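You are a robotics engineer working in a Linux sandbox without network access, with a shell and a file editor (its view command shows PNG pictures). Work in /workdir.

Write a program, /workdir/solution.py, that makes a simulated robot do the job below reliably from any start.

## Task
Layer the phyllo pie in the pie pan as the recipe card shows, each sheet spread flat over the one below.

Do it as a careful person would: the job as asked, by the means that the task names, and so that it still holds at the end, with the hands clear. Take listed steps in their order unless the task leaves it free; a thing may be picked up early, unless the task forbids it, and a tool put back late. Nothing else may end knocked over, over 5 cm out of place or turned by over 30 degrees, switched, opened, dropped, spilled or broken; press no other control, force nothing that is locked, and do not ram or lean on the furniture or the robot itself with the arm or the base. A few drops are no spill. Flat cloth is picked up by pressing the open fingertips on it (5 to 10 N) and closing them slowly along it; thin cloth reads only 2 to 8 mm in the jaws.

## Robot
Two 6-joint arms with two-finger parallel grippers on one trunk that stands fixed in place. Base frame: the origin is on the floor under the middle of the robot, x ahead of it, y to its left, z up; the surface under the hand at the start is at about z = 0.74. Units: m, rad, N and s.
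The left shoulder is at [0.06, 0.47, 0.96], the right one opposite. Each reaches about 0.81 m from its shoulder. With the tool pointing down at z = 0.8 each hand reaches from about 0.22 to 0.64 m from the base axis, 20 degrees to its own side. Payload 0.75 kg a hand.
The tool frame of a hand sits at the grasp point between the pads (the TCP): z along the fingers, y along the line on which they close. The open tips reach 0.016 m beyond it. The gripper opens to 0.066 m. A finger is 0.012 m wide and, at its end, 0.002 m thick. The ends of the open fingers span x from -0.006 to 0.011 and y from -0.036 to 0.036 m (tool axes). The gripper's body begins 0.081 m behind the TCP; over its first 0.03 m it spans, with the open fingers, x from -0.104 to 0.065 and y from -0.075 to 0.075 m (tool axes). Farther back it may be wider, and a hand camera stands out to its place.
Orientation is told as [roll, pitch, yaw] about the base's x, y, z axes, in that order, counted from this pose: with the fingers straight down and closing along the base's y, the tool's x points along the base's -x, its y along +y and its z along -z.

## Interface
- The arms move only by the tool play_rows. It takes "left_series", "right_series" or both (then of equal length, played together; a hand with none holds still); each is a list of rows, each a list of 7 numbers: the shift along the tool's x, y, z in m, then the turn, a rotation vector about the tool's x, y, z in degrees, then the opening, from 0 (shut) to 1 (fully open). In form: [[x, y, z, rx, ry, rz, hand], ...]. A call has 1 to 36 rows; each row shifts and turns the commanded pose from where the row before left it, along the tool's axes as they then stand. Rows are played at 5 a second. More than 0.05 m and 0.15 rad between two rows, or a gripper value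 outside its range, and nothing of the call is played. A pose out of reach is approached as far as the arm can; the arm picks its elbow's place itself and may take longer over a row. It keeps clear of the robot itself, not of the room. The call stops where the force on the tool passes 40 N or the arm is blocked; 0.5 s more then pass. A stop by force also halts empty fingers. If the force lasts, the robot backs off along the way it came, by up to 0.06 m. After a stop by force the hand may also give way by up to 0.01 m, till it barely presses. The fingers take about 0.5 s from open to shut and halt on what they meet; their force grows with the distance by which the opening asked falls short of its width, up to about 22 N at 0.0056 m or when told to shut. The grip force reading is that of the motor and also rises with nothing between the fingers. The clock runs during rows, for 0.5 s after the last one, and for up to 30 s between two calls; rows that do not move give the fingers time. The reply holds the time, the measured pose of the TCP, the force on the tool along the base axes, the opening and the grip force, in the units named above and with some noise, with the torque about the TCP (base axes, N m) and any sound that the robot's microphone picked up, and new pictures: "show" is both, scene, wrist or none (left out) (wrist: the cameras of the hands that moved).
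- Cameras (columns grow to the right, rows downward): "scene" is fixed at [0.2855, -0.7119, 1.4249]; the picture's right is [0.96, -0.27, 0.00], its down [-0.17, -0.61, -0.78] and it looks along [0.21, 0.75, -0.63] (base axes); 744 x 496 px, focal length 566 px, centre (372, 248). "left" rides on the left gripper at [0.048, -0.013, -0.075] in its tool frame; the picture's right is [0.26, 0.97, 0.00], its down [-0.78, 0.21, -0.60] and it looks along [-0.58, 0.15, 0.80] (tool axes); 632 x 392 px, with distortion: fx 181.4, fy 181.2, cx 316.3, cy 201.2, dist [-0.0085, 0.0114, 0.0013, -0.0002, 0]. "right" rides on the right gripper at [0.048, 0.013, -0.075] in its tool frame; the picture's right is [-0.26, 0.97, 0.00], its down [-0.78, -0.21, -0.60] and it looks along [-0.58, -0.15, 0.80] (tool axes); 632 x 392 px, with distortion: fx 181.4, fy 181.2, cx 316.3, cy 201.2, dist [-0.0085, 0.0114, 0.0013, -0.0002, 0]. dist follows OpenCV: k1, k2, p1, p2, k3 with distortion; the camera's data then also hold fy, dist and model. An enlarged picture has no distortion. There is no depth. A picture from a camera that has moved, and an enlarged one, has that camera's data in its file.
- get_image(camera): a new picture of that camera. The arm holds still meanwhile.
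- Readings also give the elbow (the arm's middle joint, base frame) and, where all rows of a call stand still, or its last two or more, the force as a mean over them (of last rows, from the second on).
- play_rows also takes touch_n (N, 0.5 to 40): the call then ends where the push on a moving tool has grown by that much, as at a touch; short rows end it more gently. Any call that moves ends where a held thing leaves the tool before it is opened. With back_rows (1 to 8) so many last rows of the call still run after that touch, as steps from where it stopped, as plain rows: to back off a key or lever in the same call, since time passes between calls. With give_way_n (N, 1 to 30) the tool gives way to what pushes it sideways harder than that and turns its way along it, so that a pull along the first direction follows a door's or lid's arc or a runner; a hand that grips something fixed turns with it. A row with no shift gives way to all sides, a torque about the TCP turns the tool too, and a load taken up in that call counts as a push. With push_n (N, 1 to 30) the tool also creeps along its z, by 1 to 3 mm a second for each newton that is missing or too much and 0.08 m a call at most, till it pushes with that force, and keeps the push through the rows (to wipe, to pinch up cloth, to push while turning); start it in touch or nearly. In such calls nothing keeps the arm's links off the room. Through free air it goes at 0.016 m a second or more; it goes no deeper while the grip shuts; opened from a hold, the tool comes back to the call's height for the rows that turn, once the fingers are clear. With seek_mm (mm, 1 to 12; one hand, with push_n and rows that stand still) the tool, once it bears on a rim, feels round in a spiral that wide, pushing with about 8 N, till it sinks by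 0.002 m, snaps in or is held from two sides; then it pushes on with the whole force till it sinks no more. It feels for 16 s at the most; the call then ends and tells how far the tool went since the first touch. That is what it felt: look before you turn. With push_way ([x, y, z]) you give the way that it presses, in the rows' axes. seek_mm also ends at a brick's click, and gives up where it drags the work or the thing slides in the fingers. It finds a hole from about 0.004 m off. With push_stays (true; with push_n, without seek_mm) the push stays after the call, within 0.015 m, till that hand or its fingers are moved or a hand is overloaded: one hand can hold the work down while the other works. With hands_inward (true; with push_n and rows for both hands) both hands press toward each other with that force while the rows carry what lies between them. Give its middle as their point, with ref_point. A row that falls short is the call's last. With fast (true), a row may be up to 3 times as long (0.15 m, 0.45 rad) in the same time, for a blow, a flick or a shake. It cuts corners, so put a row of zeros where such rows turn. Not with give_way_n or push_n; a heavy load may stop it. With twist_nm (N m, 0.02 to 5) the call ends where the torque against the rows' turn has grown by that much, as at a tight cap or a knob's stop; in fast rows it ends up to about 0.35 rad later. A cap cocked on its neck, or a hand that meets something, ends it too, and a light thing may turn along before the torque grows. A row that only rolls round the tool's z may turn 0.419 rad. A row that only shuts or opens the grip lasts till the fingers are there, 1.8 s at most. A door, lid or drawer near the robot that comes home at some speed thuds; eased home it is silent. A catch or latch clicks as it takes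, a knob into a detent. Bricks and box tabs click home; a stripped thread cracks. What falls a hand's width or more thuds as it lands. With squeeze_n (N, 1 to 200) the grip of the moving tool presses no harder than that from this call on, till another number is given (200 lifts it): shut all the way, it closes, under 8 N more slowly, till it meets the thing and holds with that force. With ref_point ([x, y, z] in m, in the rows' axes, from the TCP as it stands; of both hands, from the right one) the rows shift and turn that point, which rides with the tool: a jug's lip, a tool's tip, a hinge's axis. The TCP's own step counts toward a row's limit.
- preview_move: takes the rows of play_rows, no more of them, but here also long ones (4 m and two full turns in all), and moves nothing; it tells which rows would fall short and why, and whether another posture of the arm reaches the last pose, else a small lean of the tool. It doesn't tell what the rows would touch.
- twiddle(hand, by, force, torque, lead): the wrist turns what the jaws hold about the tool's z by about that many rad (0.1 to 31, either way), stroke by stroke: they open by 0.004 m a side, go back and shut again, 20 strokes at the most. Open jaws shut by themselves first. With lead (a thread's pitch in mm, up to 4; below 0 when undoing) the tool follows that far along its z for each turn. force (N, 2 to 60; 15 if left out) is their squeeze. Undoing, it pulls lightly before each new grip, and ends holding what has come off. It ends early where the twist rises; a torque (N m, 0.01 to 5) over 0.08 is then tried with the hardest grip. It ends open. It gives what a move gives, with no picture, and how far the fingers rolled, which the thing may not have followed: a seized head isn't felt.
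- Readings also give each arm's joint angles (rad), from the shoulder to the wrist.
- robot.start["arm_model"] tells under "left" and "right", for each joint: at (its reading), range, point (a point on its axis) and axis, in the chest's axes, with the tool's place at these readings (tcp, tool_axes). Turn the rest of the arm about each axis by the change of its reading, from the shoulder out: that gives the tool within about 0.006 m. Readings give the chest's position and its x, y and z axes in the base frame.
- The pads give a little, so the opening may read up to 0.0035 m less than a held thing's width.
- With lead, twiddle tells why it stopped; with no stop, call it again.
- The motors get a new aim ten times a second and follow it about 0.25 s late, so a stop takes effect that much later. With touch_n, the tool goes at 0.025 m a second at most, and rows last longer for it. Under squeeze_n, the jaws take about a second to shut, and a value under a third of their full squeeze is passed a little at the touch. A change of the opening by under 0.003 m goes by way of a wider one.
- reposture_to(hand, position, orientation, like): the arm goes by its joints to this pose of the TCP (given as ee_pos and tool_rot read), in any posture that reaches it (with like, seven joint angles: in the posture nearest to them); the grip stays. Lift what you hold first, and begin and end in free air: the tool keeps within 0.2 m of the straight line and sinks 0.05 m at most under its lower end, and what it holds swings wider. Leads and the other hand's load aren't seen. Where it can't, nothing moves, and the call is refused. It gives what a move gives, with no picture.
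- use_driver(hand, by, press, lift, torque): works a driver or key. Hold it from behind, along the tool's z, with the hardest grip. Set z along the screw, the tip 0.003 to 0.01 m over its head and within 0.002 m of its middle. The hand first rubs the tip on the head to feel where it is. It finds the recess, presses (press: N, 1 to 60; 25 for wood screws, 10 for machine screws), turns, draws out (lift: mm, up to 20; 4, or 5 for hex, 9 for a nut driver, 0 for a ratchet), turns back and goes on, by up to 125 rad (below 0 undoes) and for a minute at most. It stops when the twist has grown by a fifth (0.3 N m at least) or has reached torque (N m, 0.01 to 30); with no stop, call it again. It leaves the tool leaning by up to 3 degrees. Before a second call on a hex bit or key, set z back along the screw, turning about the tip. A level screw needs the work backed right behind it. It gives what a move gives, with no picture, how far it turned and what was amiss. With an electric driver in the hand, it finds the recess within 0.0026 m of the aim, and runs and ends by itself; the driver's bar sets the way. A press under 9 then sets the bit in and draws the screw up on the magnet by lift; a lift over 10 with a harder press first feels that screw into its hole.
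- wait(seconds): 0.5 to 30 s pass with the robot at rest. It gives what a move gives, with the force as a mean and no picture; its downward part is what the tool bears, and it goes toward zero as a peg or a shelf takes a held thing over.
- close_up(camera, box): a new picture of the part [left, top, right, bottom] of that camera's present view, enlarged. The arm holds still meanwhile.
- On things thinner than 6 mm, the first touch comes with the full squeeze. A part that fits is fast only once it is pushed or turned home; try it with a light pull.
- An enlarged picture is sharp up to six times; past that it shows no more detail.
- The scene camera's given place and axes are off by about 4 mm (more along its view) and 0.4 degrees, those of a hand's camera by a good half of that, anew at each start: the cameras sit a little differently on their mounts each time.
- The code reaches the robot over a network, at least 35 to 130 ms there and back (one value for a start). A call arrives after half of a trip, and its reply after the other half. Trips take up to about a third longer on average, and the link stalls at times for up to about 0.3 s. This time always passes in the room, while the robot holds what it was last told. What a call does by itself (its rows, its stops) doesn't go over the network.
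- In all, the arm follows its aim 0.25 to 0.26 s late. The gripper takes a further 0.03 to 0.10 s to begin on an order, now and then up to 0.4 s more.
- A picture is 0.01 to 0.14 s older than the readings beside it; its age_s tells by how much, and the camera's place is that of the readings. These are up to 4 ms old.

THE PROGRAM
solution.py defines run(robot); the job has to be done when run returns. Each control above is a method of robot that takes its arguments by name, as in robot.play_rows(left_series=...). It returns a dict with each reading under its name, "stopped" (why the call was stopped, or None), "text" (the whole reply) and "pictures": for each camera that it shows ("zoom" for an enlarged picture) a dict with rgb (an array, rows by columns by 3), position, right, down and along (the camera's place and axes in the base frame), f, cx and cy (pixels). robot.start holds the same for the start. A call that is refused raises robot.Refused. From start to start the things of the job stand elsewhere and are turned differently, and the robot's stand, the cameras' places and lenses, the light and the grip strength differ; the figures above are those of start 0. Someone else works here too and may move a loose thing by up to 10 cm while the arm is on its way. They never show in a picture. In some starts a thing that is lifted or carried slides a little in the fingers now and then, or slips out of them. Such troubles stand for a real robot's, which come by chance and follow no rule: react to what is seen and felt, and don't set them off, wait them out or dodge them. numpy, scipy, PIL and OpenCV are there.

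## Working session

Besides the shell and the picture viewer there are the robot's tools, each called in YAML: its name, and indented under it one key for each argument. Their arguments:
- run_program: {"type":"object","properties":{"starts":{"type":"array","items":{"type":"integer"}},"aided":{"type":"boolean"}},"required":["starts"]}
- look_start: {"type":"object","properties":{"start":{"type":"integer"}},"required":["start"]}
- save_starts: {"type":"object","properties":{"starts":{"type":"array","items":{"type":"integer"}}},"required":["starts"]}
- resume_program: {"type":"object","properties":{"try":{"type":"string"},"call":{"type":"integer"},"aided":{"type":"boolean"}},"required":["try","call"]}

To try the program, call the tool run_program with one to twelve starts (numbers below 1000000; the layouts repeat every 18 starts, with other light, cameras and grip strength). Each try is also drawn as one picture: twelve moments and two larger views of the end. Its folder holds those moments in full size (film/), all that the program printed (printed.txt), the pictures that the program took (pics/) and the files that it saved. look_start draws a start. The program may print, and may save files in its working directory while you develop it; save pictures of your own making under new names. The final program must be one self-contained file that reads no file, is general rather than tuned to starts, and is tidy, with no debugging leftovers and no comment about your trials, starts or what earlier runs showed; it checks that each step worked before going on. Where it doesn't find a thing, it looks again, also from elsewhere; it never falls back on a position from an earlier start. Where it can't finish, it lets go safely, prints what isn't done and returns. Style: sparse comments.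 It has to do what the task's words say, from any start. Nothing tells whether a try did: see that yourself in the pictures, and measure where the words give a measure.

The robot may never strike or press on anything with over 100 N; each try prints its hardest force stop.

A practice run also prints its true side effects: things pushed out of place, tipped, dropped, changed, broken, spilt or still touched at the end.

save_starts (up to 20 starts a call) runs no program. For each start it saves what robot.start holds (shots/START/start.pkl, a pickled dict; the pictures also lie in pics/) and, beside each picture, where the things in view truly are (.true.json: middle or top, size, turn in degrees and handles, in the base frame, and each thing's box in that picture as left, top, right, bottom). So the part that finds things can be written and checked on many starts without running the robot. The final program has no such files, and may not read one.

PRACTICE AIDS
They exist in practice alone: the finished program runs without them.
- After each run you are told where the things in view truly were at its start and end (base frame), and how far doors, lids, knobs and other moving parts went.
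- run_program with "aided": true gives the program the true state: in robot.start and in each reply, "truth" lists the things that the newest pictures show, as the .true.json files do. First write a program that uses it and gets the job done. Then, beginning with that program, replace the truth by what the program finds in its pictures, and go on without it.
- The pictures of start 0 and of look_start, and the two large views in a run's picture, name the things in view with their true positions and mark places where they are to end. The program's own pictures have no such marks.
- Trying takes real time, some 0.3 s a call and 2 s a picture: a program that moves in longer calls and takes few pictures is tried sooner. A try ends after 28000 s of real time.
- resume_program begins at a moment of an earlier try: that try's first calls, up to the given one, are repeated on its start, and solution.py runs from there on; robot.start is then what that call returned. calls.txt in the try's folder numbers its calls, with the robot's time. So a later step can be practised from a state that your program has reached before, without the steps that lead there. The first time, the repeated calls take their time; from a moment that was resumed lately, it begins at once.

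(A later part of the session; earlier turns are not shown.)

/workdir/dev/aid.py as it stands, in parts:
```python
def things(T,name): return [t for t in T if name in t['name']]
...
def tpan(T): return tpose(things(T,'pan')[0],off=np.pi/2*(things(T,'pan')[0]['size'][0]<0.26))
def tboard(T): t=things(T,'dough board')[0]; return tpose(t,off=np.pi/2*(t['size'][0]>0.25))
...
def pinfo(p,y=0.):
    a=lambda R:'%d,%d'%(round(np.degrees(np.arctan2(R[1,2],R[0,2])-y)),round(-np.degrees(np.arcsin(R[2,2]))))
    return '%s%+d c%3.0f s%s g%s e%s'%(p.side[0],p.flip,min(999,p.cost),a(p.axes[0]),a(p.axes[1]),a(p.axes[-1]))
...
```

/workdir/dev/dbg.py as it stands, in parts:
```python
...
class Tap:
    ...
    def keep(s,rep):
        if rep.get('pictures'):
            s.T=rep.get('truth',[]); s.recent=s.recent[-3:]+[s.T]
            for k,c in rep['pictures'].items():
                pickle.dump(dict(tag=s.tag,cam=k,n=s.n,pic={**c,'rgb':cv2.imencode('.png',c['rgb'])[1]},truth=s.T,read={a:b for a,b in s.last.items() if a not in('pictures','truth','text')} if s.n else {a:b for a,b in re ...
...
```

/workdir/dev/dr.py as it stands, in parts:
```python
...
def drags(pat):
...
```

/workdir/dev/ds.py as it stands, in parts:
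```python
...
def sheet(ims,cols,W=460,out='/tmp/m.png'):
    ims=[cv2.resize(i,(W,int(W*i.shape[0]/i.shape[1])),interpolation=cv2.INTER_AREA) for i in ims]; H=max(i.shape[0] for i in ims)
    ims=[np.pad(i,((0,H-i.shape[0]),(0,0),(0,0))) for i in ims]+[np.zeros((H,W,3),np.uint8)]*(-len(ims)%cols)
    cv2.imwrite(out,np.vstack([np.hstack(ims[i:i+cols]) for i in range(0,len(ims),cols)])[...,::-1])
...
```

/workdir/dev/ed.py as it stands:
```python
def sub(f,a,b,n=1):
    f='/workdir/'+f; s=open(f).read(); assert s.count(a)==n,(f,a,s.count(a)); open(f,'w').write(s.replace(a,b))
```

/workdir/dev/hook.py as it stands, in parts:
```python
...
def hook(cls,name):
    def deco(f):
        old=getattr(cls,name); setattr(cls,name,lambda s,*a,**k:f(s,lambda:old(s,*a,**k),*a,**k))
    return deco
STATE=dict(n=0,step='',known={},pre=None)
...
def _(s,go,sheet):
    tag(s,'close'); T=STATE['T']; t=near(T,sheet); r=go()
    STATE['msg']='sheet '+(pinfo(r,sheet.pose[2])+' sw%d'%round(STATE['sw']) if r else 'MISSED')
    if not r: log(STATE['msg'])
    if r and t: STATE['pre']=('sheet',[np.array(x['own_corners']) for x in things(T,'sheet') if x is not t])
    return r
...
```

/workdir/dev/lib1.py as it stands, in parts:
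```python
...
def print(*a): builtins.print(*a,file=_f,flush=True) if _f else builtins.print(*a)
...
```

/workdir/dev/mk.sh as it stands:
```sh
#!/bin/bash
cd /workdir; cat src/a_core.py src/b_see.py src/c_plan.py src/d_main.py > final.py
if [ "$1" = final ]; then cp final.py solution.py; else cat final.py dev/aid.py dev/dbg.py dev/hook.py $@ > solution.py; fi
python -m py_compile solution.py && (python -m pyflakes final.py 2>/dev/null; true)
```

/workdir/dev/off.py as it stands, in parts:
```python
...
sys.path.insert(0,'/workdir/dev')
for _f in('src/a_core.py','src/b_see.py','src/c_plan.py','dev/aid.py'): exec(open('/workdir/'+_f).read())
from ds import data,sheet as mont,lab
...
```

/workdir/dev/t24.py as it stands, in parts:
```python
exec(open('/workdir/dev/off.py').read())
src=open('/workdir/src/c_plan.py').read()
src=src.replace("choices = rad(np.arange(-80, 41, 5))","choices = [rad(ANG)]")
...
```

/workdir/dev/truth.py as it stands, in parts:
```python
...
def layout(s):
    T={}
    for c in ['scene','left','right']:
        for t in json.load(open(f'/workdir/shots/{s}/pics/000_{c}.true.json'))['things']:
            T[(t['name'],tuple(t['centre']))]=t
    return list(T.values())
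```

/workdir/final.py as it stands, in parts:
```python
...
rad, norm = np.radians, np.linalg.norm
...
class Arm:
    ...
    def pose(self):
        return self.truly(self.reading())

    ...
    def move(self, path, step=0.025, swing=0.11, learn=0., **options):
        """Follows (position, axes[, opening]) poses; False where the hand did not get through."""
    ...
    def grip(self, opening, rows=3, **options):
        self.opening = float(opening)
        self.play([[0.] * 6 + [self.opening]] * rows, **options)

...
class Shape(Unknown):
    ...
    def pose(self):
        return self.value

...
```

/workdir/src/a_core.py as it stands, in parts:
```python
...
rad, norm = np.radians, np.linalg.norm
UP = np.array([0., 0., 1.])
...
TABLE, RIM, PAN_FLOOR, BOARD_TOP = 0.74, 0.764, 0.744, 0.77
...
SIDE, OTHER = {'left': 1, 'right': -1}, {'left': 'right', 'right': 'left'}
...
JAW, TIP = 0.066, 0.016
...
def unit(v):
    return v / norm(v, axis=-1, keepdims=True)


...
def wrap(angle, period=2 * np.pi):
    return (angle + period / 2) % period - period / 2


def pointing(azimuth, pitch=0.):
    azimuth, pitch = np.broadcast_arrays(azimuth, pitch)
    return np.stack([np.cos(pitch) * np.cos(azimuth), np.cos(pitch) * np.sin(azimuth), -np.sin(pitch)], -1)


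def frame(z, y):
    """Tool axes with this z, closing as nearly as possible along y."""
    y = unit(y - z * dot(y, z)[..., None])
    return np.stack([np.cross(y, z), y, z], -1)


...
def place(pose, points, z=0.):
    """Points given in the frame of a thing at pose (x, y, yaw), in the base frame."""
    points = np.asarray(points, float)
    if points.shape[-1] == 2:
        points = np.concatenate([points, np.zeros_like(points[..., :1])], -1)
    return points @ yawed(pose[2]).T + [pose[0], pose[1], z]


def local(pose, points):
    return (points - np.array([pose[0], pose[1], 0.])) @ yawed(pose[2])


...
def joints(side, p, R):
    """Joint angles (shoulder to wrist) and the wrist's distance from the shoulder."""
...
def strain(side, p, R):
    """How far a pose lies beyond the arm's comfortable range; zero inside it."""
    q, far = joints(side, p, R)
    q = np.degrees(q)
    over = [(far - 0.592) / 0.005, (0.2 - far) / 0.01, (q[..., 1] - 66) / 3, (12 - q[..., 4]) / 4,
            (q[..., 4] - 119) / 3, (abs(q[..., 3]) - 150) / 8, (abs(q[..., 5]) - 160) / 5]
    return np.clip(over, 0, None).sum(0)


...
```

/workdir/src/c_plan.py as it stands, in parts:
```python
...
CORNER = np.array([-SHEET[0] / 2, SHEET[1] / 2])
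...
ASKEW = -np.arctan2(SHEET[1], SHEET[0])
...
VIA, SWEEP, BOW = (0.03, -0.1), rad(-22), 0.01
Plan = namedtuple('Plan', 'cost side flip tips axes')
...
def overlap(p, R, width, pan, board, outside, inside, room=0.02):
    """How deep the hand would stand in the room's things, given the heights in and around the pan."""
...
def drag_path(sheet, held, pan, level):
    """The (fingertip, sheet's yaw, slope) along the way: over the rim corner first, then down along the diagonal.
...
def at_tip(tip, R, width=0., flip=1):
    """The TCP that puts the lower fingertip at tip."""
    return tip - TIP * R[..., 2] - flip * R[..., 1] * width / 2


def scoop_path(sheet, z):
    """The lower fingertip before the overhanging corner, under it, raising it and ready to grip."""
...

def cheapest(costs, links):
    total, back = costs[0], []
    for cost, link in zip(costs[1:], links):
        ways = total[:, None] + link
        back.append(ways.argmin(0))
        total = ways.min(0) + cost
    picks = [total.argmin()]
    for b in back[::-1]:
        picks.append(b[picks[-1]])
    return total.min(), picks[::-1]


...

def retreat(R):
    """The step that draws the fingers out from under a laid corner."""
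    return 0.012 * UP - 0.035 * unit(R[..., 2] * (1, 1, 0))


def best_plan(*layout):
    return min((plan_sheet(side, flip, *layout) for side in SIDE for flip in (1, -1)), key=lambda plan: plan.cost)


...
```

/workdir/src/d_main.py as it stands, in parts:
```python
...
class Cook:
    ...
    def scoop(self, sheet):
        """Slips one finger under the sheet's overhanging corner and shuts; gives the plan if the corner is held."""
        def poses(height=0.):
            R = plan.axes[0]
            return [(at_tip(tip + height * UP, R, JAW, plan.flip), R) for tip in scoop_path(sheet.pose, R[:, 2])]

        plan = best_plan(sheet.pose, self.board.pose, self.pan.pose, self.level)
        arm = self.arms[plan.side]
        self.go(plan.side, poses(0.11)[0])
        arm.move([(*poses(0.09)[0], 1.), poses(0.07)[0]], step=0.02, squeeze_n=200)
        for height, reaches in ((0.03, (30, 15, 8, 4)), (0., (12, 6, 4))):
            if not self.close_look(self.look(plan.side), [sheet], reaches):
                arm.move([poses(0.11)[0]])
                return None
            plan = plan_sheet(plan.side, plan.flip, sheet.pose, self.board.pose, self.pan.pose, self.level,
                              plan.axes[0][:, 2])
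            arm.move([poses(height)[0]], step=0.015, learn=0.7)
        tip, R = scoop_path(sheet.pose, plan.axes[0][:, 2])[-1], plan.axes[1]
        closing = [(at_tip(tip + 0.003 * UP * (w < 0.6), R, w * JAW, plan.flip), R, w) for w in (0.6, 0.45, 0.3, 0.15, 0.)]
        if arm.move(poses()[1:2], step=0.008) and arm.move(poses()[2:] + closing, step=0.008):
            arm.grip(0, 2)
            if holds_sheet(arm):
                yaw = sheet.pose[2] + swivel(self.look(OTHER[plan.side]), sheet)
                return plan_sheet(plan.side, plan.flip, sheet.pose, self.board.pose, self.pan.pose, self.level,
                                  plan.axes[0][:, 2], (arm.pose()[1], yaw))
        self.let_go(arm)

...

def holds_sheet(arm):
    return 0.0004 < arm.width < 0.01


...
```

```bash
cd /workdir; export OMP_NUM_THREADS=1 OPENBLAS_NUM_THREADS=1; cp -r src dev/old/src_038; python - <<'E'
s=open('/workdir/src/c_plan.py').read()
a=s.index('def cheapest('); b=s.index('def retreat(')
new='''def cheapest(side, steps):
    """The cheapest way through (costs, positions, axes) options, one of each step, with little turning between."""
    wrists, z = [joints(side, p, R)[0][:, 3:] for _, p, R in steps], [R[..., 2] for *_, R in steps]
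    total, back = steps[0][0], []
    for i in range(1, len(steps)):
        turning = 2 * ((wrists[i - 1][:, None] - wrists[i]) ** 2).sum(-1) + 20 * (1 - z[i - 1] @ z[i].T)
        ways = total[:, None] + turning * (0.6 if i == 1 else 1)
        back.append(ways.argmin(0))
        total = ways.min(0) + steps[i][0]
    picks = [total.argmin()]
    for b in back[::-1]:
        picks.append(b[picks[-1]])
    return total.min(), [R[k] for (*_, R), k in zip(steps, picks[::-1])]


def heading(R, flip):
    """Where a hand would point if the sheet in its fingers were bent back flat."""
    z, normal = R[:, 2], -flip * R[:, 1]
    flat = z - (normal + UP) * z[2] / (1 + normal[2])
    return np.arctan2(flat[1], flat[0])


def headed(z, azimuth, flip):
    """Tool axes with this z whose heading is azimuth."""
    mirror = unit(z - pointing(azimuth))
    return frame(z, flip * (UP - 2 * mirror * mirror[..., 2:]))


def plan_sheet(side, flip, sheet, board, pan, level, keep=None, gripped=None):
    """Chooses the hand's orientation all along the way; flip says which finger goes under the sheet.

    The sheet turns with the hand, so the hand has to keep the angle at which it took it."""
    def scooping():
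        z = directions[(skew < 15) & (skew > -100) & (pitch < 60)] if keep is None else keep[None]
        R, aside = frame(z, -flip * UP), wrap(np.arctan2(z[:, 1], z[:, 0]) - sheet[2] + rad(30))
        ps = [at_tip(tip, R, JAW, flip) for tip in scoop_path(sheet, z)[:2]]
        trouble = [3 * strain(side, p, R) + overlap(p, R, JAW, pan, board, TABLE + 0.005, level + 0.004) for p in ps]
        steepness = np.degrees(np.arcsin(-z[:, 2]))
        return 10 * np.maximum(*trouble) + ((steepness - 38) / 10) ** 2 + (aside / rad(30)) ** 2, ps[1], R

    def holding(i, angle):
        (tip, yaw, slope), last = stages[i], i == len(stages) - 1
        R, width = headed(directions, yaw + angle, flip), 0.04 if i == 0 else 0.02 * last
        p, twist = at_tip(tip, R, width, flip), -flip * R[..., 1] @ pointing(yaw + ASKEW, slope - np.pi / 2)
        cost = 10 * strain(side, p, R) + weights[i] * (2 * np.arccos(twist.clip(-1, 1))) ** 2
        cost, p, R = (a[np.argsort(cost)[:50]] for a in (cost, p, R))
        cost += 10 * overlap(p, R, width, pan, board, RIM + 0.004, level + 0.004)
        if last:
            cost += 10 * overlap(p + retreat(R), R, width, pan, board, TABLE, TABLE, 0.008)
        return cost, p, R

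    held = CORNER + (0.018, -0.016) if keep is None else local(sheet, scoop_path(sheet, keep)[-1])[:2]
    stages = drag_path(sheet, held, pan, level)
    weights = np.r_[5, np.ones(len(stages) - 5), 2, 3, 5, 8]
    skew, pitch = (g.ravel() for g in np.meshgrid(np.arange(-130, 101, 8), (25, 30, 35, 40, 45, 51, 58, 65, 73)))
    directions, first = pointing(sheet[2] + rad(skew), rad(pitch)), None
    first = scooping()
    if gripped:
        R, yaw = gripped
        start = [first, (np.zeros(1), at_tip(stages[0][0], R[None]), R[None])]
        ways = [start + [holding(i, heading(R, flip) - yaw) for i in range(1, len(stages))]]
    else:
        ways = ([first] + [holding(i, angle) for i in range(len(stages))] for angle in rad(np.arange(-80, 41, 6)))
    cost, axes = min((cheapest(side, steps) for steps in ways), key=lambda way: way[0])
    return Plan(cost, side, flip, [stage[0] for stage in stages], axes)


'''
s=s[:a]+new.replace("directions, first = pointing(sheet[2] + rad(skew), rad(pitch)), None","directions = pointing(sheet[2] + rad(skew), rad(pitch))")+s[b:]
open('/workdir/src/c_plan.py','w').write(s)
exec(open('/workdir/dev/ed.py').read())
sub('src/a_core.py',"(0.2 - far) / 0.01,","(0.21 - far) / 0.005,")
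E
cat > dev/t20.py <<'E'
exec(open('/workdir/dev/off.py').read())
import multiprocessing as mp
def jaw(P,k,y): n=-P.flip*P.axes[k][:,1]; return '%d/%d'%(np.degrees(wrap(np.arctan2(n[1],n[0])-y-ASKEW)),np.degrees(np.arccos(n[2])))
def one(n):
    T=layout(n); pan,board=tpan(T),tboard(T); out=[]
    for i in (0,1,2):
        s=np.r_[place(board,(-0.019,0.035-0.035*i))[:2],board[2]]; lv=PAN_FLOOR+0.005*i; t=time.time()
        PP=sorted((plan_sheet(a,f,s,board,pan,lv) for a in SIDE for f in(1,-1)),key=lambda p:p.cost); t=time.time()-t
        if PP[0].cost>float(sys.argv[1]): out.append('L%d/%d %.1fs '%(n,i,t)+' | '.join('%s a%d J %s %s %s'%(pinfo(P,s[2]),np.degrees(heading(P.axes[1],P.flip)-s[2]),jaw(P,1,s[2]),jaw(P,7,pan[2]+SWEEP),jaw(P,-1,pan[2])) for P in PP[:2]))
    return '\n'.join(out)
if __name__=='__main__':
    with mp.Pool(2) as p:
        for x in p.imap(one,list(map(int,sys.argv[2:])) or range(18)):
            if x: print(x)
E
python dev/t20.py 0
```

```text
L0/0 3.0s r+1 c  7 s14,45 g-2,35 e22,40 a-7 J 3/39 -2/55 0/46 | r-1 c  8 s14,45 g6,35 e22,40 a-1 J 3/42 -2/45 21/41
L0/1 3.0s r+1 c  4 s-18,35 g-10,35 e14,40 a-14 J 4/36 -7/63 -1/44 | r-1 c  7 s14,40 g14,35 e30,35 a3 J 3/45 0/49 15/39
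L0/2 3.0s r+1 c  4 s-18,40 g-10,35 e14,40 a-14 J 4/36 -7/63 -1/44 | r-1 c  8 s14,45 g6,45 e22,35 a-1 J 16/48 5/46 16/36
L1/0 2.9s l+1 c 14 s-34,58 g-58,51 e-50,45 a-49 J 0/52 2/53 4/48 | r+1 c 34 s-34,58 g30,51 e54,45 a22 J 45/52 5/55 19/65
L1/1 2.9s l+1 c  8 s-74,45 g-82,35 e-74,35 a-74 J -6/42 -1/45 -6/42 | r+1 c 39 s-58,45 g38,58 e54,45 a22 J 41/62 5/55 19/65
L1/2 2.9s l+1 c  7 s-74,40 g-82,35 e-74,35 a-74 J -6/42 -1/45 -6/42 | r+1 c 44 s-58,51 g38,65 e46,58 a9 J 28/71 5/58 21/69
L2/0 3.0s r+1 c  5 s6,35 g-10,35 e14,40 a-13 J 4/36 -4/52 1/43 | r-1 c  6 s6,35 g-2,35 e14,40 a-8 J 3/39 -1/54 25/40
L2/1 2.9s r+1 c  3 s-18,40 g-18,35 e6,40 a-20 J 7/35 -10/60 0/41 | r-1 c  6 s-10,35 g-2,35 e14,40 a-8 J 3/39 -1/54 25/40
L2/2 2.8s r+1 c  3 s-26,35 g-18,35 e6,35 a-20 J 7/35 -10/60 -4/37 | r-1 c  5 s-18,45 g-10,40 e14,45 a-13 J 9/41 -4/52 6/47
L3/0 2.9s r+1 c  7 s-18,40 g-10,40 e-26,40 a-14 J 9/41 -17/56 12/40 | r-1 c  7 s-18,40 g-10,40 e-26,40 a-14 J 9/41 -17/56 12/40
L3/1 2.8s r+1 c  7 s-18,35 g-10,35 e-26,35 a-14 J 4/36 -17/56 9/36 | r-1 c  7 s-18,35 g-10,35 e-26,35 a-14 J 4/36 -17/56 9/36
L3/2 2.8s r+1 c  8 s-26,40 g-10,40 e-18,35 a-8 J 34/40 -2/48 7/37 | r-1 c  8 s-26,40 g-10,40 e-18,35 a-8 J 34/40 -2/48 7/37
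L4/0 2.8s l+1 c 13 s-50,51 g-66,51 e-74,40 a-56 J -3/53 4/50 6/45 | r+1 c 22 s-50,45 g22,35 e22,35 a16 J 27/39 1/53 6/54
L4/1 2.9s l+1 c 12 s-58,45 g-66,45 e-74,40 a-56 J 2/49 4/50 6/45 | r+1 c 20 s-42,51 g14,35 e14,40 a10 J 28/36 -3/62 12/51
L4/2 2.9s l+1 c 11 s-66,40 g-66,45 e-74,40 a-56 J 2/49 4/50 6/45 | r+1 c 16 s-42,45 g14,35 e14,35 a10 J 28/36 -3/62 3/50
L5/0 2.9s r+1 c 23 s-82,58 g-50,65 e-26,40 a-26 J 25/70 -13/58 3/40 | l+1 c 80 s-90,40 g-82,35 e-82,40 a-68 J 12/52 1/36 0/49
L5/1 2.9s r+1 c 28 s-82,58 g-42,65 e-26,40 a-26 J 21/67 -13/58 3/40 | r-1 c129 s-66,58 g-42,65 e-26,51 a-31 J 11/65 -25/63 -8/52
L5/2 2.8s r+1 c 28 s-82,58 g-42,65 e-26,40 a-26 J 21/67 -13/58 3/40 | r-1 c129 s-66,58 g-42,65 e-26,51 a-31 J 11/65 -25/63 -8/52
L6/0 3.0s r+1 c 20 s14,35 g22,30 e62,51 a16 J 19/36 2/50 22/63 | r-1 c 23 s14,35 g30,30 e70,45 a22 J 18/40 5/55 19/65
L6/1 3.0s l+1 c 11 s-42,51 g-74,35 e-50,35 a-68 J -6/39 0/42 -6/39 | l-1 c 13 s-26,45 g-34,40 e-10,58 a-31 J 10/40 -14/55 6/58
L6/2 3.1s l+1 c 12 s-50,40 g-58,40 e-42,45 a-56 J -13/40 -10/45 2/49 | l-1 c 18 s-50,40 g-42,40 e-18,51 a-38 J 11/41 -12/59 5/51
L7/0 2.9s r+1 c 20 s-58,45 g-10,40 e-2,58 a-8 J 34/40 -8/53 10/62 | r-1 c 27 s14,58 g6,40 e14,51 a3 J 33/40 1/47 11/62
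L7/1 2.9s r+1 c 19 s-50,45 g-10,40 e-2,58 a-8 J 34/40 -8/53 10/62 | r-1 c 24 s6,58 g6,40 e14,51 a3 J 33/40 1/47 11/62
L7/2 3.0s r+1 c 19 s-10,51 g-2,45 e-2,58 a-8 J 14/46 -8/53 10/62 | r-1 c 21 s-10,51 g-2,45 e6,58 a-8 J 14/46 -8/53 5/67
L8/0 3.1s r+1 c  5 s-18,35 g-10,35 e-10,40 a-14 J 4/36 -10/57 12/40 | r-1 c  5 s-18,35 g-10,35 e-10,40 a-14 J 4/36 -10/57 12/40
L8/1 3.0s r+1 c  4 s-18,35 g-10,35 e-10,35 a-14 J 4/36 -10/57 9/36 | r-1 c  4 s-18,35 g-10,35 e-10,35 a-14 J 4/36 -10/57 9/36
L8/2 3.0s r+1 c  4 s-18,35 g-10,35 e-10,35 a-14 J 4/36 -10/57 9/36 | r-1 c  4 s-18,35 g-10,35 e-10,35 a-14 J 4/36 -10/57 9/36
L9/0 3.0s l-1 c  7 s-2,51 g-10,45 e6,40 a-14 J 12/45 -4/52 1/43 | l+1 c  9 s-50,51 g-58,45 e-50,40 a-56 J -14/45 0/48 1/43
L9/1 2.9s l+1 c  7 s-66,40 g-66,40 e-58,40 a-62 J -12/41 4/48 0/45 | r+1 c  8 s-18,45 g6,40 e22,35 a-2 J 10/44 -12/69 -4/47
L9/2 2.9s l+1 c  7 s-66,35 g-66,35 e-58,40 a-62 J -8/36 4/48 0/45 | r+1 c  8 s-26,45 g6,40 e22,35 a-2 J 10/44 -12/69 -4/47
L10/0 2.9s l-1 c  6 s-18,40 g-2,35 e14,40 a-7 J 3/39 -10/55 0/46 | l+1 c  9 s-26,51 g-42,45 e-34,40 a-44 J -12/45 1/45 -1/40
L10/1 3.1s l-1 c  6 s-10,40 g-2,35 e14,40 a-7 J 3/39 -10/55 0/46 | l+1 c  6 s-50,45 g-50,40 e-42,35 a-50 J -13/39 0/46 3/36
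L10/2 3.0s l+1 c  7 s-50,45 g-50,40 e-42,35 a-50 J -13/39 0/46 3/36 | l-1 c  8 s-26,40 g-18,40 e-2,40 a-20 J 9/40 -19/60 -2/42
L11/0 3.0s r+1 c  9 s-10,35 g-2,35 e-10,40 a-8 J 3/39 -11/66 -2/48 | r-1 c  9 s-10,35 g-2,35 e-10,40 a-8 J 3/39 -11/66 -2/48
L11/1 3.0s r+1 c  8 s-10,35 g-2,35 e-10,35 a-1 J 34/34 -7/60 13/37 | r-1 c  8 s-10,35 g-2,35 e-10,35 a-1 J 34/34 -7/60 13/37
L11/2 3.0s r+1 c  8 s-10,35 g-2,35 e-10,35 a-1 J 34/34 -7/60 13/37 | r-1 c  8 s-10,35 g-2,35 e-10,35 a-1 J 34/34 -7/60 13/37
L12/0 3.0s l-1 c 30 s6,51 g-18,51 e-10,73 a-25 J -2/52 -13/58 9/73 | r+1 c 34 s14,45 g30,35 e70,51 a22 J 27/42 3/60 21/74
L12/1 2.9s l+1 c 12 s-58,58 g-66,51 e-50,40 a-56 J -3/53 2/49 4/44 | l-1 c 26 s-66,58 g-66,45 e-58,65 a-56 J 2/49 -3/53 -8/67
L12/2 2.9s l+1 c  7 s-66,40 g-66,40 e-58,40 a-62 J -12/41 6/49 2/46 | l-1 c 24 s-74,51 g-66,45 e-58,65 a-56 J 2/49 -3/53 -8/67
L13/0 3.1s l-1 c 15 s-18,58 g-10,40 e-34,45 a-14 J 9/41 -13/52 22/45 | l+1 c 16 s-66,51 g-74,51 e-90,40 a-61 J -6/55 -3/49 -1/44
L13/1 3.0s l+1 c 15 s-58,51 g-66,51 e-82,35 a-56 J -3/53 -1/48 5/39 | l-1 c 16 s-26,51 g-26,45 e-34,51 a-20 J 30/46 -19/60 6/52
L13/2 3.0s l+1 c 13 s-66,45 g-66,51 e-82,35 a-56 J -3/53 -6/52 5/39 | l-1 c 40 s-74,58 g-34,45 e-34,51 a-19 J 44/53 -19/60 6/52
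L14/0 2.9s l-1 c  8 s-18,51 g-10,40 e-10,40 a-14 J 9/41 -10/49 3/42 | l+1 c  9 s-58,51 g-66,45 e-66,40 a-56 J 2/49 2/49 4/44
L14/1 3.0s l+1 c  9 s-50,45 g-58,45 e-58,40 a-50 J 4/48 4/48 4/42 | l-1 c 15 s-58,51 g-18,45 e-18,35 a-20 J 11/45 -17/58 -1/36
L14/2 3.1s l+1 c  9 s-50,40 g-50,45 e-50,40 a-44 J 6/46 6/46 5/41 | r+1 c 19 s6,45 g30,30 e38,30 a28 J 51/30 8/48 14/50
L15/0 3.0s l+1 c 17 s-82,51 g-90,40 e-98,40 a-74 J 1/55 -11/45 -16/43 | r+1 c 33 s-82,51 g14,65 e6,40 a10 J 43/65 4/60 12/51
L15/1 3.0s r+1 c 27 s-66,58 g14,58 e6,40 a10 J 41/58 4/60 12/51 | l+1 c 89 s-82,40 g-90,40 e-98,35 a-74 J 1/55 -3/43 -9/40
L15/2 3.0s r+1 c 26 s-66,51 g14,51 e6,40 a10 J 39/51 4/60 12/51 | r-1 c133 s-58,58 g6,45 e6,40 a10 J 55/45 -11/51 12/51
L16/0 3.0s l+1 c  9 s-82,40 g-82,35 e-82,40 a-74 J -6/42 2/49 -9/46 | r+1 c 22 s-58,45 g22,45 e22,40 a10 J 20/51 -8/60 17/46
L16/1 3.1s l+1 c 10 s-58,45 g-74,45 e-66,35 a-62 J 0/51 -7/48 0/39 | r+1 c 18 s-58,45 g22,45 e22,35 a10 J 20/51 -8/60 9/45
L16/2 3.1s l+1 c  8 s-66,45 g-74,40 e-74,35 a-68 J -13/42 -3/46 0/42 | r+1 c 18 s-58,45 g14,51 e22,35 a9 J 39/51 -8/60 9/45
L17/0 3.1s r+1 c  7 s-34,45 g-34,40 e-34,51 a-32 J 10/40 -14/55 7/51 | r-1 c 17 s6,58 g-26,45 e-26,58 a-26 J 10/45 0/52 10/57
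L17/1 3.0s r+1 c  7 s-34,45 g-34,40 e-34,51 a-32 J 10/40 0/58 7/51 | r-1 c 24 s-82,58 g-34,45 e-34,51 a-32 J 9/45 0/58 7/51
L17/2 2.9s r+1 c  8 s-42,45 g-34,40 e-34,51 a-32 J 10/40 0/58 7/51 | r-1 c 24 s-82,58 g-34,45 e-34,51 a-32 J 9/45 0/58 7/51
```

```bash
cd /workdir; export OMP_NUM_THREADS=1 OPENBLAS_NUM_THREADS=1; cat > dev/d12.py <<'E'
exec(open('/workdir/dev/dr.py').read().split("if __name__")[0])
M=np.array([CORNER*(1,1),CORNER*(1,-1),-CORNER,CORNER*(-1,1)])
def yawK(K): K=K[1:,:2]; m=M[1:]-M[1:].mean(0); P=K-K.mean(0); return np.arctan2((m[:,0]*P[:,1]-m[:,1]*P[:,0]).sum(),(m*P).sum())
X=[];N=[]
for pat in sys.argv[1:]:
  for d in drags(pat):
    r=d['rec']; f=d['plan'].flip
    if len(r)<7 or any(r[k]['K'] is None for k in(0,6)): continue
    row=[]
    for k,kk in((0,0),(4,6)):
        R=r[k]['R']; y=yawK(r[kk]['K']); n=-f*R[:,1]; J=wrap(np.arctan2(n[1],n[0])-y-ASKEW); s=np.arccos(n[2])
        row+=[np.degrees(wrap(heading(R,f)-y)),np.degrees(J),np.degrees(s),np.degrees(np.sin(J)*(1-np.cos(s)))]
    pan=tpan(d['T']) if things(d['T'],'pan') else d['pan']
    X.append(row+[np.degrees(wrap(yawK(r[6]['K'])-pan[2])),f*SIDE[d['plan'].side],d['i'],np.degrees(wrap(heading(r[4]['R'],f)-pan[2]))]); N.append('%s/%d/%d%s%+d'%(pat,d['n'],d['i'],d['plan'].side[0],f))
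X=np.array(X); e=X[:,0]-X[:,4]; ok=abs(X[:,8])<15
print(len(X),'sheet turn in hand mean %.1f sd %.1f; final yaw mean %.1f sd %.1f; hand mismatch mean %.1f sd %.1f'%(e[ok].mean(),e[ok].std(),X[ok,8].mean(),X[ok,8].std(),(X[ok,11]-X[ok,0]).mean(),(X[ok,11]-X[ok,0]).std()))
for cols in([3],[7],[3,7],[3,7,0],[3,7,0,11]):
    A=np.c_[X[ok][:,cols],np.ones(ok.sum())]; c=np.linalg.lstsq(A,e[ok],rcond=None)[0]; print(cols,c.round(2).tolist(),'sd %.1f'%(e[ok]-A@c).std())
for i in np.argsort(-abs(X[:,3]))[:12]: print(N[i],X[i,:9].round(),'e %.1f'%e[i])
E
python dev/d12.py 037 038
```

```text
60 sheet turn in hand mean 1.6 sd 3.2; final yaw mean 1.8 sd 3.5; hand mismatch mean 0.2 sd 1.9
[3] [0.03, 1.59] sd 3.2
[7] [-0.11, 1.7] sd 3.1
[3, 7] [0.09, -0.17, 1.62] sd 3.1
[3, 7, 0] [-0.09, -0.66, 0.11, 5.38] sd 2.5
[3, 7, 0, 11] [-0.09, -0.64, 0.2, -0.1, 5.39] sd 2.5
037/51/1r+1 [18. 32. 80. 25. 18. 21. 50.  7.  1.] e 0.6
038/41/0r+1 [ 4. 24. 84. 21.  2. 10. 47.  3.  2.] e 1.9
037/41/1r+1 [ 0. 23. 80. 18. -1.  7. 42.  2.  2.] e 1.3
038/41/1r+1 [-24.  12.  73.   9. -25.   5.  40.   1.  -3.] e 1.7
038/51/1r+1 [ -2.  15.  65.   9. -36. -26.  53. -10.  45.] e 34.1
037/42/0r+1 [37. 22. 43.  6. 37. 32. 50. 11.  4.] e -0.7
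038/41/2r+1 [-26.   8.  73.   6. -32.  -4.  36.  -1.   4.] e 5.6
038/48/0l-1 [18. 16. 47.  5. 14. 25. 69. 16.  6.] e 4.2
038/48/1l+1 [-66.  -9.  49.  -3. -63.  -1.  39.  -0.  -3.] e -3.1
037/48/1l+1 [-66.  -9.  49.  -3. -66.  -5.  39.  -1.  -0.] e 0.6
038/40/1l+1 [-65.  -9.  50.  -3. -66.  -9.  44.  -3.   1.] e 1.6
038/40/0l+1 [-64.  -8.  49.  -3. -68. -11.  44.  -3.   3.] e 3.8
```

```bash
cd /workdir; export OMP_NUM_THREADS=1 OPENBLAS_NUM_THREADS=1; python - <<'E'
exec(open('/workdir/dev/ed.py').read())
sub('src/d_main.py',"""        if arm.move(poses()[1:2], step=0.008) and arm.move(poses()[2:] + closing, step=0.008):
            arm.grip(0, 2)
            if holds_sheet(arm):
""","""        if arm.move(poses()[1:2], step=0.008):
            arm.move(poses()[2:] + closing, step=0.008)
            arm.grip(0, 2)
            if holds_sheet(arm, 0.0008) and norm(arm.pose()[0] - closing[-1][0]) < 0.015:
""")
sub('src/d_main.py',"""def holds_sheet(arm):
    return 0.0004 < arm.width < 0.01""","""def holds_sheet(arm, least=0.0004):
    return least < arm.width < 0.01""")
sub('src/c_plan.py',"np.arange(-80, 41, 6)","np.arange(-80, 35, 6)")
sub('dev/hook.py',"STATE['msg']='sheet '+(pinfo(r,sheet.pose[2])+' sw%d'%round(STATE['sw']) if r else 'MISSED')","STATE['msg']='sheet '+(pinfo(r,sheet.pose[2])+' sw%d'%round(STATE['sw']) if r else 'MISSED')")
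E
dev/mk.sh; grep -n "heading" dev/*.py | grep -v "^dev/t2\|d12" | cut -c1-120; python - <<'E'
exec(open('/workdir/dev/off.py').read())
T=layout(15); pan,board=tpan(T),tboard(T); s=np.r_[place(board,(-0.019,0))[:2],board[2]]
P=best_plan(s,board,pan,0.749); z=P.axes[0][:,2]
Q=plan_sheet(P.side,P.flip,s,board,pan,0.749,z); print(pinfo(P,s[2]),pinfo(Q,s[2]))
for sw in(-12,-8,-4,0,4,8,12):
    G=plan_sheet(P.side,P.flip,s,board,pan,0.749,z,(Q.axes[1],s[2]+rad(sw))); n=-G.flip*G.axes[-1][:,1]
    print(sw,pinfo(G,s[2]),round(np.degrees(np.arctan2(n[1],n[0])-pan[2]-ASKEW)),round(np.degrees(np.arccos(n[2]))),len(G.axes),len(G.tips))
E
```

```text
dev/d10.py:6:    K0=g['K']; dd=K0[2]-K0[3]; y0=np.arctan2(dd[1],dd[0])+np.pi/2; sk=heading(g['R'][:,2],-P.flip*g['R'][:,
dev/d6.py:12:    h=lambda r:heading(r['R'][:,2],-P.flip*r['R'][:,1]); sk=h(g)-y0; pred=h(e)-sk-pan[2]
dev/d8.py:9:        h=lambda r:heading(r['R'][:,2],-P.flip*r['R'][:,1]); tilt=lambda r:np.degrees(np.arccos(-P.flip*r['R
dev/r1.py:29:            h=lambda R:heading(R[:,2],-flip*R[:,1]); K=rec[0]['K']; dd=K[2]-K[3]; y0=np.arctan2(dd[1],dd[0]
dev/t10.py:3:def tw(P,st): a=np.degrees([heading(R[:,2],-P.flip*R[:,1])-s[1] for R,s in zip(P.axes[1:],st)]); return a[0
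r+1 c 27 s-66,58 g14,58 e6,40 r+1 c 27 s-66,58 g14,58 e6,40
-12 r+1 c 20 s-66,58 g14,58 e14,35 24 44 15 14
-8 r+1 c 22 s-66,58 g14,58 e14,40 20 51 15 14
-4 r+1 c 19 s-66,58 g14,58 e6,40 24 46 15 14
0 r+1 c 19 s-66,58 g14,58 e6,40 12 51 15 14
4 r+1 c 23 s-66,58 g14,58 e6,40 2 57 15 14
8 r+1 c 27 s-66,58 g14,58 e6,45 2 62 15 14
12 r+1 c 34 s-66,58 g14,58 e6,51 3 66 15 14
```

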